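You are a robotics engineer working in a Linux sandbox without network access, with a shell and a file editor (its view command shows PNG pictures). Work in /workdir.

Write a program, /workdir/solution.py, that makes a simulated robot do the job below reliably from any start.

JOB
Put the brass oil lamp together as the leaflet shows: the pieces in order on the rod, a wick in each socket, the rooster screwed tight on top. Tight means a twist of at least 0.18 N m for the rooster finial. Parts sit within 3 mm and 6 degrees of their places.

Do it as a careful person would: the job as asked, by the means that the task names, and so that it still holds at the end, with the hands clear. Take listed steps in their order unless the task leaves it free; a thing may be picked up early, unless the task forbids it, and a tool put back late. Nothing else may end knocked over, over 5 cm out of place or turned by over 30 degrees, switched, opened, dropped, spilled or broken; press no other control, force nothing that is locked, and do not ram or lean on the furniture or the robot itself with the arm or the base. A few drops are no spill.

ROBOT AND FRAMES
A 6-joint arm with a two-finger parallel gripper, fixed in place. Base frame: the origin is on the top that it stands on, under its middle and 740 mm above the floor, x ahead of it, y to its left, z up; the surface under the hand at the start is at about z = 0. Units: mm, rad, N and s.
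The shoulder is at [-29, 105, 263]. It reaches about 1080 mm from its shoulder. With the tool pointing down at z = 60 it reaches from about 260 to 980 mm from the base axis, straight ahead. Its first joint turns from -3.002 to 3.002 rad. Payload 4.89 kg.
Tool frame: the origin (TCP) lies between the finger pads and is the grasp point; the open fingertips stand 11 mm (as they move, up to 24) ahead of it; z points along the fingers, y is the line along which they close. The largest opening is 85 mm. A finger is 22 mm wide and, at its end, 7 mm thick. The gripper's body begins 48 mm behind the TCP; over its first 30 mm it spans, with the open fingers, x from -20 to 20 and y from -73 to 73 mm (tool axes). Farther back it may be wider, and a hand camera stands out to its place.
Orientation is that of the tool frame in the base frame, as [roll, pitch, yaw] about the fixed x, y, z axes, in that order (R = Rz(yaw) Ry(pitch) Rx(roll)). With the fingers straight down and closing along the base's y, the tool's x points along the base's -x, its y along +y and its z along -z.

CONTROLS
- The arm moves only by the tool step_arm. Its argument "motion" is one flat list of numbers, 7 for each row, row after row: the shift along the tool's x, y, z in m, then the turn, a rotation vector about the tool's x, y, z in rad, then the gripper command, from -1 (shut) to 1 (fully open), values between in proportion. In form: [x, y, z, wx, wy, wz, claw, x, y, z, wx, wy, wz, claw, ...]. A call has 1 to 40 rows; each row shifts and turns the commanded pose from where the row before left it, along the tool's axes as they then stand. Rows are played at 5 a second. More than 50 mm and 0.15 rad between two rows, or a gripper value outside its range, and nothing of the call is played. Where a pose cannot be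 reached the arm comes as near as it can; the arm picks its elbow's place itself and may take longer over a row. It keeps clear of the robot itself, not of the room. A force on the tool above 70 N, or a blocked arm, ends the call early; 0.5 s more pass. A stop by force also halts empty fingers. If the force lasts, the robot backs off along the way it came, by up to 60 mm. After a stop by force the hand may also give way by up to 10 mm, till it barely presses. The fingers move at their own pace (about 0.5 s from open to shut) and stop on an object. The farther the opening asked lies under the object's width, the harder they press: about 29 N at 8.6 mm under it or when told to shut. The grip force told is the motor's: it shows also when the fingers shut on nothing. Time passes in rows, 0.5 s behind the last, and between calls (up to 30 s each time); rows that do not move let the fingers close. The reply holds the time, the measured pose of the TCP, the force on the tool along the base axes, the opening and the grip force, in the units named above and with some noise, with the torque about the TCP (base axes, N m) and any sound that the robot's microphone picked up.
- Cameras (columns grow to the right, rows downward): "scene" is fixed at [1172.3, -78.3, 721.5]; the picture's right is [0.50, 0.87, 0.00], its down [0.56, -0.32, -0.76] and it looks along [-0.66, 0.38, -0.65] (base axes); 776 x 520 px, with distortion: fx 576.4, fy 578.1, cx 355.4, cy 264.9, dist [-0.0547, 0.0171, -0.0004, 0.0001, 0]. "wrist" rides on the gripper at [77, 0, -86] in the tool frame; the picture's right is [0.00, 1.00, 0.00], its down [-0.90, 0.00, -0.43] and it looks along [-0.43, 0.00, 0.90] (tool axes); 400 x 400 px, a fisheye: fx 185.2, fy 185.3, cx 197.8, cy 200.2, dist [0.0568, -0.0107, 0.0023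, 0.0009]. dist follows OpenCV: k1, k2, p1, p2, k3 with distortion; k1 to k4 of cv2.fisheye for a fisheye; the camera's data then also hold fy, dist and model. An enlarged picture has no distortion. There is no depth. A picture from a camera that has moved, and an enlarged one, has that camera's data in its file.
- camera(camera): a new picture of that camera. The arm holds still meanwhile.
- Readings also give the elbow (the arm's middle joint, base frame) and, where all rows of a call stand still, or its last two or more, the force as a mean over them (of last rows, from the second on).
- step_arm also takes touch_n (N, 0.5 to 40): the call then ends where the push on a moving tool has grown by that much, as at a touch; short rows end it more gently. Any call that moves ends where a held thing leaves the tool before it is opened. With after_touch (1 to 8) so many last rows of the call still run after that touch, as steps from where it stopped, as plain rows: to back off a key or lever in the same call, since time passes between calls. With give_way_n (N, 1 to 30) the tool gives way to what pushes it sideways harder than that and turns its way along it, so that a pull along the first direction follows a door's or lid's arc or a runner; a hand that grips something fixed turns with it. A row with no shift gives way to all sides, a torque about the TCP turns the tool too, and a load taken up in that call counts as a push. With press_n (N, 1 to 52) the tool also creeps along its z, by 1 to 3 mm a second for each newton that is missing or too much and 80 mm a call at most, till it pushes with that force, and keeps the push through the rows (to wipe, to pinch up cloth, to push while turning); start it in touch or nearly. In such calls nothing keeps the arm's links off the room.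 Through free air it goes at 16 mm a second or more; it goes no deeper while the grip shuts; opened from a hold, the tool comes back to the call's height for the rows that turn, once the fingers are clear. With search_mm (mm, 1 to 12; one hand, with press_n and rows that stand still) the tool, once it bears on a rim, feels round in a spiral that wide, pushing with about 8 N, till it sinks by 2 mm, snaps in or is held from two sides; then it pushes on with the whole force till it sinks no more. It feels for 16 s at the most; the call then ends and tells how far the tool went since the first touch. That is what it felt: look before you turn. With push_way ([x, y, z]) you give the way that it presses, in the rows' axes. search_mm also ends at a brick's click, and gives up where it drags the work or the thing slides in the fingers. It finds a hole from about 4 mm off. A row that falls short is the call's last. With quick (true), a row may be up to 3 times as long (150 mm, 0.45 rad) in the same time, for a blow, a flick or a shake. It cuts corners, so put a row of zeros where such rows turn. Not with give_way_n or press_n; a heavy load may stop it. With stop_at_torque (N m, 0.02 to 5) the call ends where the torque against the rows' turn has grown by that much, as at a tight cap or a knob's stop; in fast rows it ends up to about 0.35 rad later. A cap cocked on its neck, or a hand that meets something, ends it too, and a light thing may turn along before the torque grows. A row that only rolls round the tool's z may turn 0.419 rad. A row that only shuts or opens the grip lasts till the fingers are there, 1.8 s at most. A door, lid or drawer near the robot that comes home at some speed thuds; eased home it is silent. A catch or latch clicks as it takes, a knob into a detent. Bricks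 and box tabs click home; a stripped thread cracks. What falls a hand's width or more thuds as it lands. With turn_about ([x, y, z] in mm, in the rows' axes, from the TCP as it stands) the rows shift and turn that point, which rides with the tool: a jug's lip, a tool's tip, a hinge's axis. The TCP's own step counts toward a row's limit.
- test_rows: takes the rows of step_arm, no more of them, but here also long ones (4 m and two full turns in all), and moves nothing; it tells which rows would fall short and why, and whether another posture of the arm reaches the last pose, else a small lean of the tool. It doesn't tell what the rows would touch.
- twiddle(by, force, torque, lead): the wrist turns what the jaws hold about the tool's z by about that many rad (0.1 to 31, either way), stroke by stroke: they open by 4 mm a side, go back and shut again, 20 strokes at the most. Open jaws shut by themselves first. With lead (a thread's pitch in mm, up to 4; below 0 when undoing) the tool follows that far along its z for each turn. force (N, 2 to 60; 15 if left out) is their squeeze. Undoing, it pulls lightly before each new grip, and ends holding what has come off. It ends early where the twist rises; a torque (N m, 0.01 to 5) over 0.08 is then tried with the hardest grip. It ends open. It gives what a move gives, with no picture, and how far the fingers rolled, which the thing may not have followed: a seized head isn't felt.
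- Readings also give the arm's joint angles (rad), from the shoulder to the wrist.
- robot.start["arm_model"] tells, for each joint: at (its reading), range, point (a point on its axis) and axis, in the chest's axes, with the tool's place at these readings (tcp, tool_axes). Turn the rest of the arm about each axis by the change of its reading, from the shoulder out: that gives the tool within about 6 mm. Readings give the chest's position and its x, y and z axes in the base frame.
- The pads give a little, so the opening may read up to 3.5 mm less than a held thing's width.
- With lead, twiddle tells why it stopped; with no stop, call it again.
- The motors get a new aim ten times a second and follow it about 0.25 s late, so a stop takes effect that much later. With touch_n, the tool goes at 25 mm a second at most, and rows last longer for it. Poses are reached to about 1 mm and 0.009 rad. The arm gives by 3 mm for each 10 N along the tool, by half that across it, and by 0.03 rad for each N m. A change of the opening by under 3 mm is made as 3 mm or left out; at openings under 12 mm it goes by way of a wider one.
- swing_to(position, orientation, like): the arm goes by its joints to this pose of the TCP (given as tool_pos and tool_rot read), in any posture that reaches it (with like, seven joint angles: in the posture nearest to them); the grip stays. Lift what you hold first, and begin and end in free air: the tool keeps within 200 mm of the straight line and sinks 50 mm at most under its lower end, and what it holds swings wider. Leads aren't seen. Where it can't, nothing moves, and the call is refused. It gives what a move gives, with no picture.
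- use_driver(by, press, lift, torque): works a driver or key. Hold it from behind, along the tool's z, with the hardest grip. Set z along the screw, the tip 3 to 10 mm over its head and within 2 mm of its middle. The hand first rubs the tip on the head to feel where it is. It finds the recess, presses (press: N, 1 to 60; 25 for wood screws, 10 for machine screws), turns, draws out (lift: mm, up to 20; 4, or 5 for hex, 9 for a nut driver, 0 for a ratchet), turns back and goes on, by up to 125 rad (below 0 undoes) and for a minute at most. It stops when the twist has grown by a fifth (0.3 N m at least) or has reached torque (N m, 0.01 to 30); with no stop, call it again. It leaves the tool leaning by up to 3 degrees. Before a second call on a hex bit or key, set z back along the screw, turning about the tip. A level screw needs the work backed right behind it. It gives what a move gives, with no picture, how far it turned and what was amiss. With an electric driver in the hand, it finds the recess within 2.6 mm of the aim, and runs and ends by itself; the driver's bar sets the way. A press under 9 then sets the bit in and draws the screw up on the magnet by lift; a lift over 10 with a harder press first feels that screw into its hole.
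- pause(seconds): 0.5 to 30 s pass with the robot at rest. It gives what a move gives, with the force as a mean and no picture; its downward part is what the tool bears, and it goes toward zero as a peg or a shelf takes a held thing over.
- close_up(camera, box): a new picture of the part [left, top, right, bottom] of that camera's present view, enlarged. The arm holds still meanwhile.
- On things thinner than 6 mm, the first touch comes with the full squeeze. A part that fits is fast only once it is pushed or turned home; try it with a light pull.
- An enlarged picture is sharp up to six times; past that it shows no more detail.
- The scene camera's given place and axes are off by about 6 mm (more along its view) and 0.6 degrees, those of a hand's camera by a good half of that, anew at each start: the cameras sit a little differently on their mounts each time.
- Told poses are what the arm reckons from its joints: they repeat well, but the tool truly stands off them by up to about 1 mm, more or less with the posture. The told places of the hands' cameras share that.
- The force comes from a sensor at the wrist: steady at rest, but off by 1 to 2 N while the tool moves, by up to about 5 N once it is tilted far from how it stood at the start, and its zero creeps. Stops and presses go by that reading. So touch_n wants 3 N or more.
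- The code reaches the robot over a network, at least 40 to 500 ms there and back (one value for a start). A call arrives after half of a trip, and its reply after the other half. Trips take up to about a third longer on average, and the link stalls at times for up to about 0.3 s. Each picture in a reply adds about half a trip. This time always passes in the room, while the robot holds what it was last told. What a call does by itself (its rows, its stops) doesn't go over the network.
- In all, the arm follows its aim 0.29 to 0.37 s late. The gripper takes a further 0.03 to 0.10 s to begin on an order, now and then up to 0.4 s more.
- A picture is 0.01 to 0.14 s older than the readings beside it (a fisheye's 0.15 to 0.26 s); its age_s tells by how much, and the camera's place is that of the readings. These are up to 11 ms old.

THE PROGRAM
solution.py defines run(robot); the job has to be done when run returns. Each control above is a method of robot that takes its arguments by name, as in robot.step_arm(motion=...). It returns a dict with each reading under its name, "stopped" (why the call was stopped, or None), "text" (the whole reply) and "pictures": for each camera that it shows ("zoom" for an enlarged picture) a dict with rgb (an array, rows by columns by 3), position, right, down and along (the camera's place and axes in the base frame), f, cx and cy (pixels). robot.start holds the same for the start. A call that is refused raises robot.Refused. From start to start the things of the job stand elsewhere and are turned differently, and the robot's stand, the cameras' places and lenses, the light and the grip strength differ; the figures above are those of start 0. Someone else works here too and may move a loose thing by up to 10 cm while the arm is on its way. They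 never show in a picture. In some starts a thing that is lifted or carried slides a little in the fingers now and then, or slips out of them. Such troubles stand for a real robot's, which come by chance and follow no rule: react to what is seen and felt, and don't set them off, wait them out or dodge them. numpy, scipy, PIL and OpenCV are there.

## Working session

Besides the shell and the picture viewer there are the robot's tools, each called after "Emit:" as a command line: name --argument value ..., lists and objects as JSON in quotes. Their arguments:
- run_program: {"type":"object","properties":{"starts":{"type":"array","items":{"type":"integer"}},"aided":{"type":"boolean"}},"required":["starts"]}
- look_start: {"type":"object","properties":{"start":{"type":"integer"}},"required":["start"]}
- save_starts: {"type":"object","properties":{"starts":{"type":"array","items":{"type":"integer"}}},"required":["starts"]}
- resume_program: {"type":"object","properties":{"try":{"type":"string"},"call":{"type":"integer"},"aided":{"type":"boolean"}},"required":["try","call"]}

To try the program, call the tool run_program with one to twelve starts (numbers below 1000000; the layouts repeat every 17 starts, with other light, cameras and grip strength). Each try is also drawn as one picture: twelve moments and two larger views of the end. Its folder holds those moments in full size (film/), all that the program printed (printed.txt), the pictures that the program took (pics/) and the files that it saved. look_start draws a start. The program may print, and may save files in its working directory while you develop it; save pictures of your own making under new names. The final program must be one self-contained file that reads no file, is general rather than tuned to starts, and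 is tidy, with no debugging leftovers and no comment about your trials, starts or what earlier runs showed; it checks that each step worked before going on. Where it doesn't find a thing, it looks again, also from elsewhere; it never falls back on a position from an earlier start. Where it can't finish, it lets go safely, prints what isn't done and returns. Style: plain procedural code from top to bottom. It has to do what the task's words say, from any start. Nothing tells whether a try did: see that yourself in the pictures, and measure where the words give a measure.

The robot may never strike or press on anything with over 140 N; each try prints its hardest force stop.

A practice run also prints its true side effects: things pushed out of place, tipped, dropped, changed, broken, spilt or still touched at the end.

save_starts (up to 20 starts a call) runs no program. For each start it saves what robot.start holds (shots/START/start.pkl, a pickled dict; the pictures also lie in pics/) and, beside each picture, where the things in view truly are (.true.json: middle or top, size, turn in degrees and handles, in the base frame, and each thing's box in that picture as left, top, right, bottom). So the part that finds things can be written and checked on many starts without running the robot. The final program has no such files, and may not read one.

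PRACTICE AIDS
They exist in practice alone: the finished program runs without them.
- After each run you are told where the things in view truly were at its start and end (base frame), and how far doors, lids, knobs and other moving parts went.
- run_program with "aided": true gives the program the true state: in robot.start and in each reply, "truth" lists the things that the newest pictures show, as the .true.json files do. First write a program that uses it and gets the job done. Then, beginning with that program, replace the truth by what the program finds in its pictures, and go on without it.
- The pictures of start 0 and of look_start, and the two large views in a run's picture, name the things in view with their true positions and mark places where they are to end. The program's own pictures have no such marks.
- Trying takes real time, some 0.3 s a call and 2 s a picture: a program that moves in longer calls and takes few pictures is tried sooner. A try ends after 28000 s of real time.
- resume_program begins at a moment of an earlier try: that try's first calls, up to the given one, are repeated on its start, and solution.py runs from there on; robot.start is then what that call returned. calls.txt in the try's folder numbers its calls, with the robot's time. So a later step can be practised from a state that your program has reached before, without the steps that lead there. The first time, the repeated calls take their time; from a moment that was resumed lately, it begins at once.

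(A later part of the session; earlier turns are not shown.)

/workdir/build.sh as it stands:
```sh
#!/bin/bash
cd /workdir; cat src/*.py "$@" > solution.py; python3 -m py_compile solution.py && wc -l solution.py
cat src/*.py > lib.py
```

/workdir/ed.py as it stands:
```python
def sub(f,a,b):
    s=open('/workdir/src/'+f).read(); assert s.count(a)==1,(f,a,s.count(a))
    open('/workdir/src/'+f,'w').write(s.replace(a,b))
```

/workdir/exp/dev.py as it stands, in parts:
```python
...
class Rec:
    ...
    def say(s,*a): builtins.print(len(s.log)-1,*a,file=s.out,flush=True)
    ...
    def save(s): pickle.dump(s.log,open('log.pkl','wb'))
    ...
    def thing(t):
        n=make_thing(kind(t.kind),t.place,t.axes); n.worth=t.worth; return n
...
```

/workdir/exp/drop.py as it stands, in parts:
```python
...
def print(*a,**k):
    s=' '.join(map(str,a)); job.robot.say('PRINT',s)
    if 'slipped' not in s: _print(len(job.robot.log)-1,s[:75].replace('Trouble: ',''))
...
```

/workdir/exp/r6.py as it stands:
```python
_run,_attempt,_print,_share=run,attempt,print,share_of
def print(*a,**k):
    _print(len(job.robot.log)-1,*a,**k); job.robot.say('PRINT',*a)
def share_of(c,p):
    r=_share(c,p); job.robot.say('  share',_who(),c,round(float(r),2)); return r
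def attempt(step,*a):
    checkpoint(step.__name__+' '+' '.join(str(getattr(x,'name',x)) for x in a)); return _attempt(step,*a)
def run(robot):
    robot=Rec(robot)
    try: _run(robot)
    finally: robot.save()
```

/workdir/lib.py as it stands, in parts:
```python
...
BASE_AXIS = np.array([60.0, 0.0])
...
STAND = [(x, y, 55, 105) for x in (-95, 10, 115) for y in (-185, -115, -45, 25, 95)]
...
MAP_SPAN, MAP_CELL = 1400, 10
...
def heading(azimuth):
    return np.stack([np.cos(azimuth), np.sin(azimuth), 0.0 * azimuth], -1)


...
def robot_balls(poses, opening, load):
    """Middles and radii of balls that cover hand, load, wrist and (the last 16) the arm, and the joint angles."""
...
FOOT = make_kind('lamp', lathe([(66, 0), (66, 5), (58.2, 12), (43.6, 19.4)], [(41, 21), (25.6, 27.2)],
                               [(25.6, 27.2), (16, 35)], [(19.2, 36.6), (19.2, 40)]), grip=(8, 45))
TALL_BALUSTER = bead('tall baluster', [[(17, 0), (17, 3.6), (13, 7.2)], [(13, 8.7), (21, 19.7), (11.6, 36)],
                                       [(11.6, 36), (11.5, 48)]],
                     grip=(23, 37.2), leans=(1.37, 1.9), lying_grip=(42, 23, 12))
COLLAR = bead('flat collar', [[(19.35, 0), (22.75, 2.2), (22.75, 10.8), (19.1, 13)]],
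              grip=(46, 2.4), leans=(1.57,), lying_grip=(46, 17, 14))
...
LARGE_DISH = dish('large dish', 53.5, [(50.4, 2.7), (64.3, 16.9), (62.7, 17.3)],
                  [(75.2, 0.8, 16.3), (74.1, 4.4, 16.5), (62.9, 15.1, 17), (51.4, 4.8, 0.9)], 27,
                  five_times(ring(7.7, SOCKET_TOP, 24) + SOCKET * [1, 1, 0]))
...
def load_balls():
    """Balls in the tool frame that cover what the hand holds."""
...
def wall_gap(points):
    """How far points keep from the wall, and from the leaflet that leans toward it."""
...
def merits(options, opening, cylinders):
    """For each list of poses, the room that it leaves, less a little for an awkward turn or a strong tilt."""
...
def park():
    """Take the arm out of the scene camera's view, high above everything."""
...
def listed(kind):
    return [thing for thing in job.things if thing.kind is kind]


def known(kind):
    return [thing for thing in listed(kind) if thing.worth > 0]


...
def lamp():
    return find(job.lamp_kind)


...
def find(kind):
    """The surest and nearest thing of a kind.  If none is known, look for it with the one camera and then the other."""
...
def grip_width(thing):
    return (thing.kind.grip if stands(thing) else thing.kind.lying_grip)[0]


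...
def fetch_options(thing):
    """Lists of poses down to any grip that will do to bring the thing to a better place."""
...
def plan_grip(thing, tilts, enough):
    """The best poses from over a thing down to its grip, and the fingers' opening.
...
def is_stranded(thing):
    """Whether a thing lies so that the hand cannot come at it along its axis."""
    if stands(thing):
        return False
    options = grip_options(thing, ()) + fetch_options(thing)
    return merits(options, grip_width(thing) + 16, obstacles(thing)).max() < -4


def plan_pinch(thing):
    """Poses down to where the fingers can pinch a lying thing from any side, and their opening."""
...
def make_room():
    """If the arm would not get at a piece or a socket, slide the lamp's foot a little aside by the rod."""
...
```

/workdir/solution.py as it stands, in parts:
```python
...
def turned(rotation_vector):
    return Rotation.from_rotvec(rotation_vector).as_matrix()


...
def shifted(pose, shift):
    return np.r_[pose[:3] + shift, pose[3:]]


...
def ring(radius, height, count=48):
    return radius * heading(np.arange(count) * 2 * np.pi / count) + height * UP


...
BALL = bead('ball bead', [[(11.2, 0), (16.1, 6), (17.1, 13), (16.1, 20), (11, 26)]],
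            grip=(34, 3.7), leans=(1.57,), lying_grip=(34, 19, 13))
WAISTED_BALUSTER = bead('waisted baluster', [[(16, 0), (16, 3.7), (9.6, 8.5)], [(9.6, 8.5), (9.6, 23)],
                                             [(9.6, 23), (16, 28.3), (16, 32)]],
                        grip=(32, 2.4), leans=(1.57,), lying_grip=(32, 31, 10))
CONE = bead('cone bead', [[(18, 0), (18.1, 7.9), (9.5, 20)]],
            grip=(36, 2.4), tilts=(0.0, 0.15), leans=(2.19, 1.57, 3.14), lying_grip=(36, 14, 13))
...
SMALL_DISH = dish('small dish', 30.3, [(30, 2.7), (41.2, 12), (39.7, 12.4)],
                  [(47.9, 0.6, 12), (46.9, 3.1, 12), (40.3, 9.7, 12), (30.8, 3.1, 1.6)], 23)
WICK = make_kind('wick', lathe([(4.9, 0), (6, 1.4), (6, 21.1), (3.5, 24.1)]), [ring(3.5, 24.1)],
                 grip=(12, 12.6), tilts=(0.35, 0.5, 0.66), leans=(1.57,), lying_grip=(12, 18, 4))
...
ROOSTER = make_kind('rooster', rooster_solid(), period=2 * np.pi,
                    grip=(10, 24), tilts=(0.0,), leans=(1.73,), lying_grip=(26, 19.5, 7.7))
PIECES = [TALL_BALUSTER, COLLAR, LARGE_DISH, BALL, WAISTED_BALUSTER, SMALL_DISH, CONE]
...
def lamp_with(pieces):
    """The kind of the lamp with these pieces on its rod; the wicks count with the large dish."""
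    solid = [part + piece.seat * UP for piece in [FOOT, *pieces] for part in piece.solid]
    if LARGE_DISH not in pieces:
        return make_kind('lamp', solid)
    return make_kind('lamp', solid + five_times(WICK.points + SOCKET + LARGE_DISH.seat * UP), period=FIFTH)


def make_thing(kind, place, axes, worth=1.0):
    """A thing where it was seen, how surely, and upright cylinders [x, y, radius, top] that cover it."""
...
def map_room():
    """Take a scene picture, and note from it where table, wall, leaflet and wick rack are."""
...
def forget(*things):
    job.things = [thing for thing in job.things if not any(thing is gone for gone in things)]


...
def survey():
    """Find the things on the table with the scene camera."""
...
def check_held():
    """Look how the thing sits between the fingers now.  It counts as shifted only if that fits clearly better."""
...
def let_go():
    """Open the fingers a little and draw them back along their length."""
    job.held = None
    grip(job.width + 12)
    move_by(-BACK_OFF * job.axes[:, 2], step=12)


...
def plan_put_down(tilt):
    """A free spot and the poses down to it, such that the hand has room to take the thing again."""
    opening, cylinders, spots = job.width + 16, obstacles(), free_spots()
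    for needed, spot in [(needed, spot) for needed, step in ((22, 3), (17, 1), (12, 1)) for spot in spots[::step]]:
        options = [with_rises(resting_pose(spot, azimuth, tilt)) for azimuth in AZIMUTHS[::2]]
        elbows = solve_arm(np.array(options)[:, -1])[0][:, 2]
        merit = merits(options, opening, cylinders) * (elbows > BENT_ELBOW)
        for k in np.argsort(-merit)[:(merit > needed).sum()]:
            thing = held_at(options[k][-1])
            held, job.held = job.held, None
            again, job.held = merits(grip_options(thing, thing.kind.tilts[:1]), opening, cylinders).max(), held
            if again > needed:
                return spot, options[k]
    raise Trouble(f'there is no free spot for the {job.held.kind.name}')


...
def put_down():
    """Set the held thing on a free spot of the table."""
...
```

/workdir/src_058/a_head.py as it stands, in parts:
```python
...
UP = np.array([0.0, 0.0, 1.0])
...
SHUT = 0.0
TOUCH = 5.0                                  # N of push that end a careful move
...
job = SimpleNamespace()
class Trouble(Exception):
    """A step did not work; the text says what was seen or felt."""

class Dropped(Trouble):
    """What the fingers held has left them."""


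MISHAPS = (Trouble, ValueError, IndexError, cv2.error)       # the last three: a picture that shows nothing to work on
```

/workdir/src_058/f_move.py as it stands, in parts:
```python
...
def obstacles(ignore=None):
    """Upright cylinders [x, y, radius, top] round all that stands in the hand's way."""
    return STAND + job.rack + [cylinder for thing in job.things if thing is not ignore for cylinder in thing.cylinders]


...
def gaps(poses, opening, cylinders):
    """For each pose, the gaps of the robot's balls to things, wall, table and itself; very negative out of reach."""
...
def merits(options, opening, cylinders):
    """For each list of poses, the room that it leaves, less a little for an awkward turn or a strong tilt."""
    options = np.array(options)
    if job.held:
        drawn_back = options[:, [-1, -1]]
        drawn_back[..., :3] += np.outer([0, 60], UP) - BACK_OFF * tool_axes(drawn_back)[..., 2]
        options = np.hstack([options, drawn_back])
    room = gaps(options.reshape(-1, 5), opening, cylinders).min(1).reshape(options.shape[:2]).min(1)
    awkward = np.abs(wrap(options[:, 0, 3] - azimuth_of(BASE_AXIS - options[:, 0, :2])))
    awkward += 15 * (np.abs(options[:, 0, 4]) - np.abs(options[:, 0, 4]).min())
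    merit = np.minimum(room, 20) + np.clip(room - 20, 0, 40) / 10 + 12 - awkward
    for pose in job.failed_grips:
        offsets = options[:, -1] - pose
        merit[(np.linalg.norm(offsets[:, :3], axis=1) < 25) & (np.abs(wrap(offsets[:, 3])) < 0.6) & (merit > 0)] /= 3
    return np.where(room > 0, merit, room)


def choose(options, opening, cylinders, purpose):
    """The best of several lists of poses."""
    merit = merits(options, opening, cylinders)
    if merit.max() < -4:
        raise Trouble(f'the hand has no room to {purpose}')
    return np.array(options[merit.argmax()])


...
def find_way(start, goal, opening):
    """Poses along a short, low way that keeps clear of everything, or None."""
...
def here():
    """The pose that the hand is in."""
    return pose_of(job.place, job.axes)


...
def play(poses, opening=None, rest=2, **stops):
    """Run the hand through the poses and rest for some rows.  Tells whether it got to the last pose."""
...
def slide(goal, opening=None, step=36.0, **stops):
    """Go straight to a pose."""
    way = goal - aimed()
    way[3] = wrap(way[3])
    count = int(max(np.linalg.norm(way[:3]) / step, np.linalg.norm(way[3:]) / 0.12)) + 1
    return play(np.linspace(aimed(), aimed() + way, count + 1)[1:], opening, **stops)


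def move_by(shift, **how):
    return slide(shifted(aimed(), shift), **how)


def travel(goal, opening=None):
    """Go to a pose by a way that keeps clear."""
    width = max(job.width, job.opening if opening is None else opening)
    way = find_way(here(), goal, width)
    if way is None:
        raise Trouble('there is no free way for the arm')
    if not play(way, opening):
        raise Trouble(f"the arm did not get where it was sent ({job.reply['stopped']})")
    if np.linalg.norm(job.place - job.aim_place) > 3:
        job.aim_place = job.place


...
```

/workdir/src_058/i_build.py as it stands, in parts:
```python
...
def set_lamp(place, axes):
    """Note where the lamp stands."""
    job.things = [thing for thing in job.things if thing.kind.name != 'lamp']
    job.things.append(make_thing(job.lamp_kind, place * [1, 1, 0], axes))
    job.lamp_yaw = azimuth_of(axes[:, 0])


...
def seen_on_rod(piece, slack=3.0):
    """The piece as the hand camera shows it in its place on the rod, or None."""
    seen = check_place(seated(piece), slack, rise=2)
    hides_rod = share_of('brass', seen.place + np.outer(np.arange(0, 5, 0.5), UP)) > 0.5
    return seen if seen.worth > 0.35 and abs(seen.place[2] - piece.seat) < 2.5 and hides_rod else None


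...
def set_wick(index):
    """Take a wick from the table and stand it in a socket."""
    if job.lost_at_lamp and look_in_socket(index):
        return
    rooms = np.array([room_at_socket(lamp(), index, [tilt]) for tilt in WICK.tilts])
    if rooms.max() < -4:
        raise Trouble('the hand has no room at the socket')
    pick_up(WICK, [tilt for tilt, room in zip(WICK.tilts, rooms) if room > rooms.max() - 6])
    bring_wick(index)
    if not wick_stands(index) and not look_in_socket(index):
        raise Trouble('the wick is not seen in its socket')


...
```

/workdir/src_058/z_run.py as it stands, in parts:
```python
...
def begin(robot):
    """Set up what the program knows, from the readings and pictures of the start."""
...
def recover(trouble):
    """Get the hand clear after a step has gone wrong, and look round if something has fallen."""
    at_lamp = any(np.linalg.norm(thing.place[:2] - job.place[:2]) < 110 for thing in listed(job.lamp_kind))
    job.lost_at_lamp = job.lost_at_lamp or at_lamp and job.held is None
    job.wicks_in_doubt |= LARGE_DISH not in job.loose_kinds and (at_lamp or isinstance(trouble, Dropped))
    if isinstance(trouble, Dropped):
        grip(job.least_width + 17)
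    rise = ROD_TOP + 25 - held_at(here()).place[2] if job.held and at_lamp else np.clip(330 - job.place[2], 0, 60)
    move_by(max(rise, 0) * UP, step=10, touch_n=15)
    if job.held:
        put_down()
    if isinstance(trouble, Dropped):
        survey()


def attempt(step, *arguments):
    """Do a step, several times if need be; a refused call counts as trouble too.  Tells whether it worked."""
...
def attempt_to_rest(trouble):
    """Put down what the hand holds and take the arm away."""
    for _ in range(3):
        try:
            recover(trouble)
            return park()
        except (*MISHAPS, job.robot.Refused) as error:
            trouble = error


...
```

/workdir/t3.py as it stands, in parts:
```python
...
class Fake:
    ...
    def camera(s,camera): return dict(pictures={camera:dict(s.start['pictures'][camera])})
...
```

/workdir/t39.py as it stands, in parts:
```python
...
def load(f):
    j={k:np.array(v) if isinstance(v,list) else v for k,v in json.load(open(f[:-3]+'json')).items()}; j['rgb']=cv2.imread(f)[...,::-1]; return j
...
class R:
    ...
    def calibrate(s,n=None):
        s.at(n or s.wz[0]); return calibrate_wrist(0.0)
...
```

```bash
cd /workdir && cat > t54.py <<'E'
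import glob,pickle,numpy as np,sys
import __main__
from lib import *
for d in sorted(glob.glob('runs/0[345]*')):
    cks=sorted(glob.glob(d+'/ck_*.pkl'))
    if len(cks)<4: continue
    try: a,b=(pickle.load(open(c,'rb'))[0] for c in (cks[1],cks[-1]))
    except Exception as e: continue
    ns=len(glob.glob(d+'/pics/*_scene.png'))
    if ns<7: continue
    grown=(b['wall']>0)&(a['wall']==0); dist=a['wall_gap'][grown]
    print(d[5:],'scenes',ns,'grown cells',grown.sum(),'on table',(grown&(a['table']>0)).sum(),'max gap',round(float(dist.max())) if len(dist) else 0,'leaflet',round(a['leaflet_front']-a['wall_front']),round(b['leaflet_front']-b['wall_front']))
E
python t54.py 2>&1 | tail -30
```

```text
031_start1004 scenes 7 grown cells 1850 on table 6 max gap 350 leaflet 213 213
031_start1011 scenes 7 grown cells 8 on table 3 max gap 10 leaflet 216 218
032_start1012 scenes 9 grown cells 653 on table 2 max gap 656 leaflet 226 227
032_start1031 scenes 40 grown cells 2682 on table 11 max gap 362 leaflet 208 223
033_start1026 scenes 7 grown cells 5127 on table 3 max gap 1165 leaflet 293 294
037_start30011 scenes 13 grown cells 137 on table 0 max gap 66 leaflet 297 297
039_start3009 scenes 16 grown cells 1071 on table 1 max gap 196 leaflet 207 206
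039_start3010 scenes 12 grown cells 48 on table 16 max gap 10 leaflet 219 224
039_start3011 scenes 13 grown cells 4232 on table 0 max gap 366 leaflet 213 216
039_start3012 scenes 17 grown cells 47 on table 2 max gap 10 leaflet 238 238
039_start3013 scenes 38 grown cells 28 on table 1 max gap 14 leaflet 241 241
039_start3014 scenes 16 grown cells 528 on table 0 max gap 120 leaflet 227 227
039_start3015 scenes 16 grown cells 1628 on table 3 max gap 334 leaflet 291 291
039_start3016 scenes 30 grown cells 1414 on table 0 max gap 560 leaflet 236 237
039_start3018 scenes 17 grown cells 568 on table 2 max gap 600 leaflet 226 226
039_start3020 scenes 13 grown cells 2 on table 0 max gap 10 leaflet 225 225
043_start3021 scenes 11 grown cells 94 on table 2 max gap 50 leaflet 263 263
043_start3022 scenes 13 grown cells 550 on table 0 max gap 112 leaflet 221 221
043_start3023 scenes 54 grown cells 3 on table 2 max gap 10 leaflet 211 211
043_start3024 scenes 16 grown cells 3 on table 1 max gap 10 leaflet 281 285
043_start3025 scenes 28 grown cells 16 on table 5 max gap 10 leaflet 278 279
043_start3026 scenes 11 grown cells 1130 on table 4 max gap 210 leaflet 207 207
043_start3027 scenes 19 grown cells 1716 on table 0 max gap 270 leaflet 228 231
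043_start3028 scenes 17 grown cells 143 on table 0 max gap 40 leaflet 214 213
043_start3029 scenes 12 grown cells 0 on table 0 max gap 0 leaflet 224 225
043_start3030 scenes 22 grown cells 1695 on table 0 max gap 352 leaflet 233 238
043_start3031 scenes 12 grown cells 45 on table 0 max gap 10 leaflet 227 227
043_start3032 scenes 29 grown cells 6 on table 5 max gap 10 leaflet 292 292
```

```bash
cd /workdir && grep -n "raise Trouble" src/*.py | grep -i "room\|free" ; python - <<'E'
from ed import sub
sub('src/a_head.py','''class Dropped(Trouble):
    """What the fingers held has left them."""
''','''class Dropped(Trouble):
    """What the fingers held has left them."""


class NoRoom(Trouble):
    """The things on the list leave the arm no way to do a step."""
''')
import glob,re
for f in glob.glob('src/*.py'):
    s=open(f).read()
    for t in ("f'the hand has no room to {purpose}'","'there is no free way for the arm'","f'there is no free spot for the {job.held.kind.name}'","'the hand has no room at the socket'"):
        s=s.replace('raise Trouble('+t,'raise NoRoom('+t)
    open(f,'w').write(s)
sub('src/f_move.py','''def travel(goal, opening=None):
    """Go to a pose by a way that keeps clear."""
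    width = max(job.width, job.opening if opening is None else opening)
    way = find_way(here(), goal, width)
    if way is None:
        raise NoRoom('there is no free way for the arm')
    if not play(way, opening):
        raise Trouble(f"the arm did not get where it was sent ({job.reply['stopped']})")
    if np.linalg.norm(job.place - job.aim_place) > 3:
        job.aim_place = job.place
''','''def step_aside():
    """Take a small step to the side that has most room."""
    poses = np.array([shifted(here(), shift) for shift in ring(25, 0, 12)])
    slide(poses[np.exp(-gaps(poses, job.width, obstacles()) / 20).sum(1).argmin()], step=10, touch_n=TOUCH)


def travel(goal, opening=None):
    """Go to a pose by a way that keeps clear.  An arm that halts before its own body steps aside and sets out anew."""
    width = max(job.width, job.opening if opening is None else opening)
    for _ in range(4):
        way = find_way(here(), goal, width)
        if way is None:
            raise NoRoom('there is no free way for the arm')
        if play(way, opening):
            if np.linalg.norm(job.place - job.aim_place) > 3:
                job.aim_place = job.place
            return
        if job.reply['stopped']:
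            raise Trouble(f"the arm was stopped on its way ({job.reply['stopped']})")
        step_aside()
    raise Trouble('the arm does not get where it is sent')
''')
sub('src/i_build.py',"abs(seen.place[2] - piece.seat) < 2.5 and","-5 < seen.place[2] - piece.seat < 3 and")
sub('src/z_run.py','''    """Get the hand clear after a step has gone wrong, and look round if something has fallen."""''',
'''    """Get the hand clear after a step has gone wrong, and look round if something has fallen or seems in the way."""''')
sub('src/z_run.py','''    if job.held:
        put_down()
    if isinstance(trouble, Dropped):
        survey()
''','''    if isinstance(trouble, NoRoom):
        forget(*(thing for thing in job.things if thing.worth < 0.55 and thing.kind is not job.lamp_kind))
    if job.held:
        put_down()
    if isinstance(trouble, (Dropped, NoRoom)):
        survey()
''')
sub('src/z_run.py','''    """Put down what the hand holds and take the arm away."""
    for _ in range(3):
        try:
            recover(trouble)
''','''    """Put down what the hand holds, at last right where it is, and take the arm away."""
    for tries_left in (3, 2, 1, 0):
        try:
            if job.held and not tries_left:
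                move_by(-job.place[2] * UP, step=3, touch_n=4)
                let_go()
            recover(trouble)
''')
E
./build.sh; awk 'length>120' solution.py; diff v/sol_058.py solution.py | grep -c '^[<>]'; cat exp/r12.py | head -40
```

```text
src/f_move.py:70:        raise Trouble(f'the hand has no room to {purpose}')
src/f_move.py:217:        raise Trouble('there is no free way for the arm')
src/h_pick.py:274:    raise Trouble(f'there is no free spot for the {job.held.kind.name}')
src/i_build.py:324:        raise Trouble('the hand has no room at the socket')
1925 solution.py
0
# resume just after a drop: CFG = (run, checkpoint call, step, *args)
def run(robot):
    st=dict(robot.start)
    r=robot.pause(seconds=0.5); st.update({k:v for k,v in r.items() if k!='pictures'}); st['pictures']=robot.camera(camera='wrist')['pictures']
    robot=Rec(robot); robot.start=st
    try:
        name,ck,*step=eval(open('/workdir/cfg.txt').read())
        begin(robot); restore(robot,f'/workdir/runs/{name}/ck_{ck:04d}.pkl'); job.aim_place,job.aim_axes,job.opening=job.place,job.axes,job.width
        job.may_lie={k.name for k in KINDS}; job.least_width=20
        if DROP: recover(Dropped())
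        print(attempt(*step))
    finally: robot.save()
DROP=TrueTraceback (most recent call last):
  File "<stdin>", line 2, in <module>
  File "/workdir/ed.py", line 2, in sub
    s=open('/workdir/src/'+f).read(); assert s.count(a)==1,(f,a,s.count(a))
      ~~~~^^^^^^^^^^^^^^^^^^^
FileNotFoundError: [Errno 2] No such file or directory: '/workdir/src/src/a_head.py'
```

```bash
cd /workdir && python - <<'E'
from ed import sub
sub('a_head.py','''class Dropped(Trouble):
    """What the fingers held has left them."""
''','''class Dropped(Trouble):
    """What the fingers held has left them."""


class NoRoom(Trouble):
    """The things on the list leave the arm no way to do a step."""
''')
import glob,re
for f in glob.glob('src/*.py'):
    s=open(f).read()
    for t in ("f'the hand has no room to {purpose}'","'there is no free way for the arm'","f'there is no free spot for the {job.held.kind.name}'","'the hand has no room at the socket'"):
        s=s.replace('raise Trouble('+t,'raise NoRoom('+t)
    open(f,'w').write(s)
sub('f_move.py','''def travel(goal, opening=None):
    """Go to a pose by a way that keeps clear."""
    width = max(job.width, job.opening if opening is None else opening)
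    way = find_way(here(), goal, width)
    if way is None:
        raise NoRoom('there is no free way for the arm')
    if not play(way, opening):
        raise Trouble(f"the arm did not get where it was sent ({job.reply['stopped']})")
    if np.linalg.norm(job.place - job.aim_place) > 3:
        job.aim_place = job.place
''','''def step_aside():
    """Take a small step to the side that has most room."""
    poses = np.array([shifted(here(), shift) for shift in ring(25, 0, 12)])
    slide(poses[np.exp(-gaps(poses, job.width, obstacles()) / 20).sum(1).argmin()], step=10, touch_n=TOUCH)


def travel(goal, opening=None):
    """Go to a pose by a way that keeps clear.  An arm that halts before its own body steps aside and sets out anew."""
    width = max(job.width, job.opening if opening is None else opening)
    for _ in range(4):
        way = find_way(here(), goal, width)
        if way is None:
            raise NoRoom('there is no free way for the arm')
        if play(way, opening):
            if np.linalg.norm(job.place - job.aim_place) > 3:
                job.aim_place = job.place
            return
        if job.reply['stopped']:
            raise Trouble(f"the arm was stopped on its way ({job.reply['stopped']})")
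        step_aside()
    raise Trouble('the arm does not get where it is sent')
''')
sub('i_build.py',"abs(seen.place[2] - piece.seat) < 2.5 and","-5 < seen.place[2] - piece.seat < 3 and")
sub('z_run.py','''    """Get the hand clear after a step has gone wrong, and look round if something has fallen."""''',
'''    """Get the hand clear after a step has gone wrong, and look round if something has fallen or seems in the way."""''')
sub('z_run.py','''    if job.held:
        put_down()
    if isinstance(trouble, Dropped):
        survey()
''','''    if isinstance(trouble, NoRoom):
        forget(*(thing for thing in job.things if thing.worth < 0.55 and thing.kind is not job.lamp_kind))
    if isinstance(trouble, (Dropped, NoRoom)):
        survey()
    if job.held:
        put_down()
''')
sub('z_run.py','''    """Put down what the hand holds and take the arm away."""
    for _ in range(3):
        try:
            recover(trouble)
''','''    """Put down what the hand holds, at last right where it is, and take the arm away."""
    for tries_left in (3, 2, 1, 0):
        try:
            if job.held and not tries_left:
                move_by(-job.place[2] * UP, step=3, touch_n=4)
                let_go()
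            recover(trouble)
''')
E
./build.sh; awk 'length>120' solution.py; diff v/sol_058.py solution.py | grep -c '^[<>]'
cat > exp/r14.py <<'E'
# resume 059_start4051 at call 282 (ball just lifted beside the stand)
import json,glob
def _load(f):
    j={k:np.array(v) if isinstance(v,list) else v for k,v in json.load(open(f[:-3]+'json')).items()}; j['rgb']=cv2.imread(f)[...,::-1].copy(); return j
def run(robot):
    st=dict(robot.start); r=robot.pause(seconds=0.5); st.update({k:v for k,v in r.items() if k!='pictures'})
    st['pictures']={**robot.camera(camera='wrist')['pictures'],**robot.camera(camera='scene')['pictures']}
    robot=Rec(robot); robot.start=st
    try:
        begin(robot); job.opening=SHUT
        job.wrist_place,job.wrist_axes=pickle.load(open('/workdir/cal.pkl','rb')); job.calibrated=True
        job.lamp_kind=lamp_with(PIECES[:3]); job.loose_kinds=[*PIECES[3:],WICK,ROOSTER]
        set_lamp(np.array([258.,-522,0]),turned(np.radians(37)*UP))
        for k,p in ((CONE,[133,-361,0]),(WAISTED_BALUSTER,[496,-536,0]),(SMALL_DISH,[195,-797,0])): job.things.append(make_thing(k,np.array(p,float),np.eye(3)))
        job.held=make_thing(BALL,job.axes.T@(np.array([142.,-238,22])-job.place),job.axes.T); job.least_width=28; job.taken_tilt=-0.76
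        map_room(); check_held()
        put_down(); job.robot.say('PUT DOWN'); survey()
        print(attempt(mount,BALL))
    finally: robot.save()
E
python - <<'E'
import pickle
from t39 import *
r=R('059_start4051'); r.calibrate(); print(job.wrist_place-job.told_place); pickle.dump((job.wrist_place,job.wrist_axes),open('/workdir/cal.pkl','wb'))
E
./build.sh exp/dev.py exp/r14.py
```

```text
1945 solution.py
54
[-1.17  1.42  3.8 ]
2010 solution.py
```

Emit:
resume_program --try "059_start4051" --call 282

```text
start 4051: the program ran to its end; ended at 600 s after 52 calls; force stops 0; side effects: none; picture: runs/061_start4051/film.png
truly, at the start (base frame, mm): oil lamp foot middle [258.0, -525.0, 119.0], turned -74.0 degrees; tall baluster middle [231.0, -394.0, 24.0], turned -108.0 degrees; flat lamp collar middle [108.0, -677.0, 7.0], turned -4.0 degrees; large oil dish middle [368.0, -166.0, 14.0], turned 116.0 degrees; ball bead middle [143.0, -299.0, 13.0], turned 17.0 degrees; waisted baluster middle [496.0, -536.0, 16.0], turned -57.0 degrees; small oil dish middle [195.0, -797.0, 12.0], turned 158.0 degrees; cone bead middle [133.0, -361.0, 10.0], turned 154.0 degrees; lamp wick middle [594.0, -708.0, 18.0], turned -71.0 degrees; lamp wick middle [484.0, -700.0, 18.0], turned -23.0 degrees; lamp wick middle [292.0, -691.0, 18.0], turned -166.0 degrees; lamp wick middle [493.0, -818.0, 18.0], turned 10.0 degrees; lamp wick middle [389.0, -899.0, 18.0], turned 164.0 degrees; rooster finial middle [45.0, -577.0, 10.0], turned 2.0 degrees; lamp leaflet middle [588.0, -190.0, 133.0], turned -90.0 degrees
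truly, at the end (base frame, mm): oil lamp foot middle [258.0, -522.0, 119.0], turned -74.0 degrees; tall baluster middle [258.0, -522.0, 64.0], turned -68.0 degrees; large oil dish middle [256.0, -527.0, 115.0], turned -19.0 degrees; ball bead middle [259.0, -522.0, 141.0], turned 150.0 degrees; waisted baluster middle [496.0, -536.0, 16.0], turned -57.0 degrees; small oil dish middle [195.0, -797.0, 12.0], turned 158.0 degrees; cone bead middle [133.0, -361.0, 10.0], turned 154.0 degrees; lamp wick middle [244.0, -563.0, 123.0], turned 69.0 degrees; lamp wick middle [215.0, -521.0, 123.0], turned -26.0 degrees; lamp wick middle [294.0, -498.0, 123.0], turned 17.0 degrees; lamp wick middle [246.0, -481.0, 123.0], turned -52.0 degrees; lamp wick middle [292.0, -548.0, 123.0], turned -4.0 degrees; rooster finial middle [45.0, -577.0, 10.0], turned 2.0 degrees; wick rack middle [420.0, -700.0, 7.0], turned -90.0 degrees; lamp leaflet middle [588.0, -190.0, 133.0], turned -90.0 degrees
True
```

```bash
cd /workdir; grep -n "step_aside\|travel<put_down" runs/061_start4051/trace.txt | cut -c1-170; cat t7.py; cat > exp/r15.py <<'E'
_seen=seen_on_rod; _n=[0]
def seen_on_rod(piece,slack=3.0):
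    s=_seen(piece,slack)
    if piece is TALL_BALUSTER and _n[0]<4: _n[0]+=1; return None
    return s
_steps=steps_of_job
def steps_of_job(): return _steps()[:6]
E
./build.sh exp/dev.py exp/r6.py exp/r15.py
```

```text
4:3 step_arm travel<put_down t 517.4 n 14 [ 146.2 -246.2   78.1] err [ 97.2 154.  -18.5] F [-0.2 -0.8 -1.7] T [ 0.07 -0.02 -0.02] w 33.2   
5:4 step_arm step_aside<travel t 519.7 n 5 [ 159.3 -268.2   77.1] err [ 0.6 -0.3 -1. ] F [-0.2 -0.8 -1.4] T [ 0.03 -0.05 -0.06] w 33.2   
6:5 step_arm travel<put_down t 523.1 n 13 [  49.4 -400.9   95.7] err [ 0.4 -0.7 -0.9] F [-1.2  0.7 -0.3] T [-0.12 -0.24  0.09] w 33.2   
from t3 import *
import lib as S
np.set_printoptions(precision=0,suppress=True,linewidth=220)
class F2(Fake):
    log=[0]
    def say(s,*a): pass
    def step_arm(s,motion,**k):
        r=Fake.step_arm(s,motion,**k); r['contact_force']=[0,0,0]; return r
def why(options,opening,cyl):
    o=np.array(options); m=merits(o,opening,cyl); k=m.argmax()
    if m[k]>20: return f'({o[k,0,4]})'
    ps=o[k]; b=ps[-1].copy(); b[:3]-=BACK_OFF*tool_axes(b)[:,2]; ps=ps
    g=gaps(ps,opening,cyl); i,j=np.unravel_index(g.argmin(),g.shape); M,R,J=robot_balls(ps,opening,load_balls()); nb=M.shape[1]
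    if g.min()==-500: return f'<reach {np.round(J[i],1)}>'
    part=j//nb; j%=nb; nh=len(hand_balls(opening))
    return f'<{["thing","wall","table"][part]} pose{i} ball{j if j<nh else "A%d"%(j-nh-len(load_balls()))} at {M[i,j]} tilt {ps[0,4]:.2f}>'
for n in map(int,sys.argv[1:]):
    r=F2(n); begin(r); map_room(); park(); out=[]
    d=json.load(open(f'shots/{n}/pics/000_scene.true.json')); d=d if isinstance(d,list) else d.get('things',d)
    N={'oil lamp foot':FOOT,'tall baluster':TALL_BALUSTER,'flat lamp collar':COLLAR,'large oil dish':LARGE_DISH,'ball bead':BALL,'waisted baluster':WAISTED_BALUSTER,'small oil dish':SMALL_DISH,'cone bead':CONE,'lamp wick':WICK}
    for t in d:
        c=np.array(t['centre']); yaw=np.radians(t['yaw'])
        if t['name'] in N: job.things.append(make_thing(N[t['name']],c*[1,1,0],turned((yaw-np.radians(18))*UP)))
        if 'rooster' in t['name']: rc,ryaw=c,yaw; job.things.append(make_thing(ROOSTER,c-32*heading(yaw-np.pi/2)+5*UP,turned((yaw-np.pi)*UP)@ROOSTER.rests[1]))
        if 'rack' in t['name'] and not job.rack: job.rack=[(*(c+s*heading(yaw))[:2],24,14) for s in np.linspace(-55,55,8)]
    miss=[k.name for k in [FOOT,*KINDS] if len(known(k))<(5 if k is WICK else 1)]
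    t0=time.time(); S.inspect=lambda *a:None; p0=lamp().place; rm=room_round_lamp(p0); make_room(); out.append(f'room {rm:.0f} shift {lamp().place-p0} {time.time()-t0:.1f}s')
    def grip_merit(k,tilts):
        if not known(k): return None,'--'
        t=find(k); m=merits(grip_options(t,tilts),grip_width(t)+16,obstacles(t)).max()
        txt=f'{m:.0f}'+''
        if m<15: txt+=f'/{merits(fetch_options(t),grip_width(t)+16,obstacles(t)).max():.0f}'+why(fetch_options(t),grip_width(t)+16,obstacles(t))
        try:
            poses,op=plan_grip(t,tilts); w=find_way(here(),poses[0],op)
            if w is None: txt+='!way'
            else:
                pose=poses[-1]; ax=tool_axes(pose); job.place,job.axes=poses[-2][:3],ax
                job.held=make_thing(k,ax.T@(t.place-pose[:3]),ax.T@t.axes); job.width=grip_width(t); job.taken_tilt=pose[4]
        except Trouble: txt+='!!'
        forget(t); return t,txt
    def go(pose):
        w=find_way(here(),pose,job.width); job.place,job.axes=pose[:3],tool_axes(pose); return '' if w is not None else '!way2'
    for p in PIECES:
        if p is LARGE_DISH:
            rs=rooms_at_sockets(lamp().place); job.dish_yaws=DISH_YAWS[rs>rs.max()-4]; out.append(f'yaws {rs}'); set_lamp(lamp().place,turned(job.dish_yaws[0]*UP))
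        t,txt=grip_merit(p,p.tilts)
        if job.held and job.taken_tilt not in p.tilts:
            try: txt+=go(plan_put_down(job.taken_tilt)[1][1])
            except Trouble: txt+='!put'
        elif job.held:
            try: txt+=go(on_rod(ROD_TOP+HOVER+30,azimuth_at_rod(p)))
            except Trouble: txt+='!rod'
        job.held=None; out.append(p.name.split()[0]+' '+txt)
        L=lamp(); job.lamp_kind=lamp_with(PIECES[:PIECES.index(p)+1]); set_lamp(L.place,L.axes)
        if p is LARGE_DISH:
            for i in range(5):
                ms=[merits(socket_options(lamp(),i,[tilt]),28,round_socket(lamp(),i)).max() for tilt in WICK.tilts]
                t,txt=grip_merit(WICK,[tl for tl,m in zip(WICK.tilts,ms) if m>0] or [0.35])
                try:
                    if job.held: txt+=go(choose(socket_options(lamp(),i,[here()[4]]),28,round_socket(lamp(),i),'x')[0])
                except Trouble: txt+='!sock'
                job.held=None; out.append(f'w {txt}>{max(ms):.0f}')
    t,txt=grip_merit(ROOSTER,[0.0])
    if job.held:
        try: plan_put_down(LOW_TILT if job.taken_tilt==LEAN else job.taken_tilt)
        except Trouble: txt+='!put'
    job.held=None; out.append('rooster '+txt)
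    if t: job.things.append(make_thing(ROOSTER,rc+32*heading(ryaw-np.pi/2)+5*UP,turned((ryaw)*UP)@ROOSTER.rests[1])); out.append(grip_merit(ROOSTER,[0.0])[1]); job.held=None
    spin=np.array([np.r_[lamp().place+283*UP,azimuth_for(q),0] for q in np.linspace(-2.9,2.8,30)])
    out.append(f'spin {gaps(spin,72,obstacles(lamp())).min():.0f}')
    print(n,miss,'|'.join(out),flush=True)
2009 solution.py
```

Emit:
run_program --starts '[4053]' --aided true

```text
start 4053: the program ran to its end; ended at 631 s after 326 calls; force stops 0; side effects: none; picture: runs/062_start4053/film.png
truly, at the start (base frame, mm): oil lamp foot middle [568.0, 282.0, 119.0], turned 165.0 degrees; tall baluster middle [668.0, 74.0, 24.0], turned -153.0 degrees; flat lamp collar middle [449.0, 105.0, 7.0], turned -67.0 degrees; large oil dish middle [238.0, 269.0, 14.0], turned 152.0 degrees; ball bead middle [388.0, -5.0, 13.0], turned 141.0 degrees; waisted baluster middle [791.0, 203.0, 16.0], turned -72.0 degrees; small oil dish middle [932.0, 347.0, 12.0], turned -123.0 degrees; cone bead middle [450.0, 307.0, 10.0], turned -96.0 degrees; lamp wick middle [671.0, 129.0, 18.0], turned 155.0 degrees; lamp wick middle [916.0, 258.0, 18.0], turned -4.0 degrees; lamp wick middle [520.0, 90.0, 18.0], turned 173.0 degrees; lamp wick middle [701.0, 155.0, 18.0], turned -89.0 degrees; lamp wick middle [823.0, 142.0, 18.0], turned 88.0 degrees; rooster finial middle [560.0, 474.0, 10.0], turned -138.0 degrees; lamp leaflet middle [274.0, 525.0, 133.0], turned 4.0 degrees; wick rack middle [750.0, 370.0, 7.0], turned 0.0 degrees
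truly, at the end (base frame, mm): oil lamp foot middle [594.0, 257.0, 119.0], turned 164.0 degrees; tall baluster middle [594.0, 258.0, 64.0], turned 143.0 degrees; large oil dish middle [598.0, 255.0, 115.0], turned 55.0 degrees; ball bead middle [388.0, -5.0, 13.0], turned 141.0 degrees; waisted baluster middle [791.0, 203.0, 16.0], turned -72.0 degrees; small oil dish middle [932.0, 347.0, 12.0], turned -123.0 degrees; cone bead middle [450.0, 307.0, 10.0], turned -96.0 degrees; lamp wick middle [671.0, 129.0, 18.0], turned 155.0 degrees; lamp wick middle [916.0, 258.0, 18.0], turned -4.0 degrees; lamp wick middle [628.0, 284.0, 123.0], turned -135.0 degrees; lamp wick middle [701.0, 155.0, 18.0], turned -89.0 degrees; lamp wick middle [823.0, 142.0, 18.0], turned 88.0 degrees; rooster finial middle [560.0, 474.0, 10.0], turned -138.0 degrees; wick rack middle [750.0, 370.0, 7.0], turned 0.0 degrees; lamp leaflet middle [274.0, 525.0, 133.0], turned 4.0 degrees
68 Trouble: the tall baluster is not seen in its place on the rod.
137 Trouble: the hand has no room to reach the tall baluster.
189 Trouble: the hand has no room to reach the tall baluster.
326 The lamp is assembled and the rooster is tight.
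```

```bash
cd /workdir && ./build.sh && cat > t55.py <<'E'
# feasibility of grips when a piece is moved by up to 100 mm
from t3 import *
import lib as S
np.set_printoptions(precision=0,suppress=True,linewidth=220)
class F2(Fake):
    def say(s,*a): pass
    def step_arm(s,motion,**k):
        r=Fake.step_arm(s,motion,**k); r['contact_force']=[0,0,0]; return r
rng=np.random.default_rng(1)
def foot(t): return cv2.convexHull(np.vstack(t.parts)[:,:2].astype(np.float32))[:,0]
tot=bad=0
for n in map(int,sys.argv[1:]):
    r=F2(n); begin(r); map_room(); park()
    d=json.load(open(f'shots/{n}/pics/000_scene.true.json')); d=d if isinstance(d,list) else d.get('things',d)
    N={'oil lamp foot':FOOT,'tall baluster':TALL_BALUSTER,'flat lamp collar':COLLAR,'large oil dish':LARGE_DISH,'ball bead':BALL,'waisted baluster':WAISTED_BALUSTER,'small oil dish':SMALL_DISH,'cone bead':CONE,'lamp wick':WICK}
    for t in d:
        c=np.array(t['centre']); yaw=np.radians(t['yaw'])
        if t['name'] in N: job.things.append(make_thing(N[t['name']],c*[1,1,0],turned((yaw-np.radians(18))*UP)))
        if 'rooster' in t['name']: job.things.append(make_thing(ROOSTER,c-32*heading(yaw-np.pi/2)+5*UP,turned((yaw-np.pi)*UP)@ROOSTER.rests[1]))
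        if 'rack' in t['name'] and not job.rack: job.rack=[(*(c+s*heading(yaw))[:2],24,14) for s in np.linspace(-55,55,8)]
    S.inspect=lambda *a:None; make_room(); out=[]
    for k in [*PIECES[:3],WICK,WICK,*PIECES[3:],ROOSTER]:
        if not known(k): continue
        t0=find(k); forget(t0); cnt=0
        for _ in range(200):
            sh=rng.uniform(40,100)*heading(rng.uniform(0,7)); R=turned(rng.uniform(-.5,.5)*UP)
            m=t0.middle*[1,1,0]; t=make_thing(k,m+sh+R@(t0.place-m),R@t0.axes); P=foot(t); P3=np.c_[P,np.zeros(len(P))]
            if wall_gap(P3).min()<-10 or not job.table[tuple(((t.middle[:2]+MAP_SPAN)/MAP_CELL).astype(int))]: continue
            if ((P[:,0]<152)&(P[:,0]>-132)&(P[:,1]>-222)&(P[:,1]<132)).any(): continue
            if any(np.hypot(P[:,0]-x,P[:,1]-y).min()<rr+3 or np.hypot(*(t.middle[:2]-(x,y)))<rr for x,y,rr,top in obstacles()[len(STAND):] if top<45 or rr<20): continue
            job.things.append(t); tilts=k.tilts if k is not WICK else k.tilts[:2]; tot+=1; cnt+=1
            try:
                poses,op=plan_pinch(t) if is_stranded(t) else plan_grip(t,tilts,16)
                if find_way(here(),poses[0],op) is None: raise NoRoom('way')
            except Trouble as e:
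                bad+=1; op=grip_width(t)+16; o=np.array(fetch_options(t)); mm=merits(o,op,obstacles(t)); g=gaps(o[mm.argmax()],op,obstacles(t)); nb=len(robot_balls(o[0],op,load_balls())[1])
                j=g.min(0).argmin(); why='reach' if g.min()==-500 else ['thing','wall','table/arm'][min(j//nb,2)]+str(j%nb)
                out.append(f'{k.name.split()[0]}{t.middle[:2]} {mm.max():.0f} {why} dl{np.linalg.norm((t.middle-lamp().place)[:2]):.0f} r{np.linalg.norm(t.middle[:2]-BASE_AXIS):.0f} w{wall_gap(t.middle):.0f}'+('WAY' if str(e)=='way' else ''))
            forget(t)
            if cnt==8: break
        if k in PIECES:
            L=lamp(); job.lamp_kind=lamp_with(PIECES[:PIECES.index(k)+1]); set_lamp(L.place,L.axes)
        if k is WICK and len(known(WICK))<4: forget(*listed(WICK))
    print(n,bad,'/',tot,' | '.join(out),flush=True)
E
(timeout 570 python t55.py 0 1 2 3 4 5 6 7 8 > /tmp/a.txt 2>&1 &  timeout 570 python t55.py 9 10 11 12 13 14 15 16 > /tmp/b.txt 2>&1; wait); cat /tmp/a.txt /tmp/b.txt
```

```text
1945 solution.py
0 0 / 80 
1 0 / 160 
2 0 / 240 
3 0 / 320 
4 1 / 400 rooster[998. -93.] -7 wall8 dl397 r943 w14
5 1 / 480 
6 2 / 552 wick[-85. 587.] -11 wall4 dl250 r604 w-1
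7 2 / 632 
8 2 / 712 
9 0 / 80 
10 5 / 160 flat[1108.   -1.] -5 thing0 dl403 r1048 w346 | flat[1125.   -3.] -500 reach dl416 r1065 w349 | small[1170. -207.] -500 reach dl409 r1130 w531 | small[1077. -278.] -16 thing37 dl325 r1055 w513 | small[1092. -153.] -19 thing57 dl335 r1043 w437
11 5 / 240 
12 5 / 320 
13 5 / 400 
14 5 / 480 
15 6 / 560 wick[ 430. -333.] -8 wall4 dl173 r498 w-5
16 6 / 640 
```

```bash
cd /workdir && ./build.sh && cp solution.py v/sol_063.py && cp -r src src_063; python -m pyflakes solution.py 2>&1 | head
```

```text
1945 solution.py
python3.13: No module named pyflakes
```

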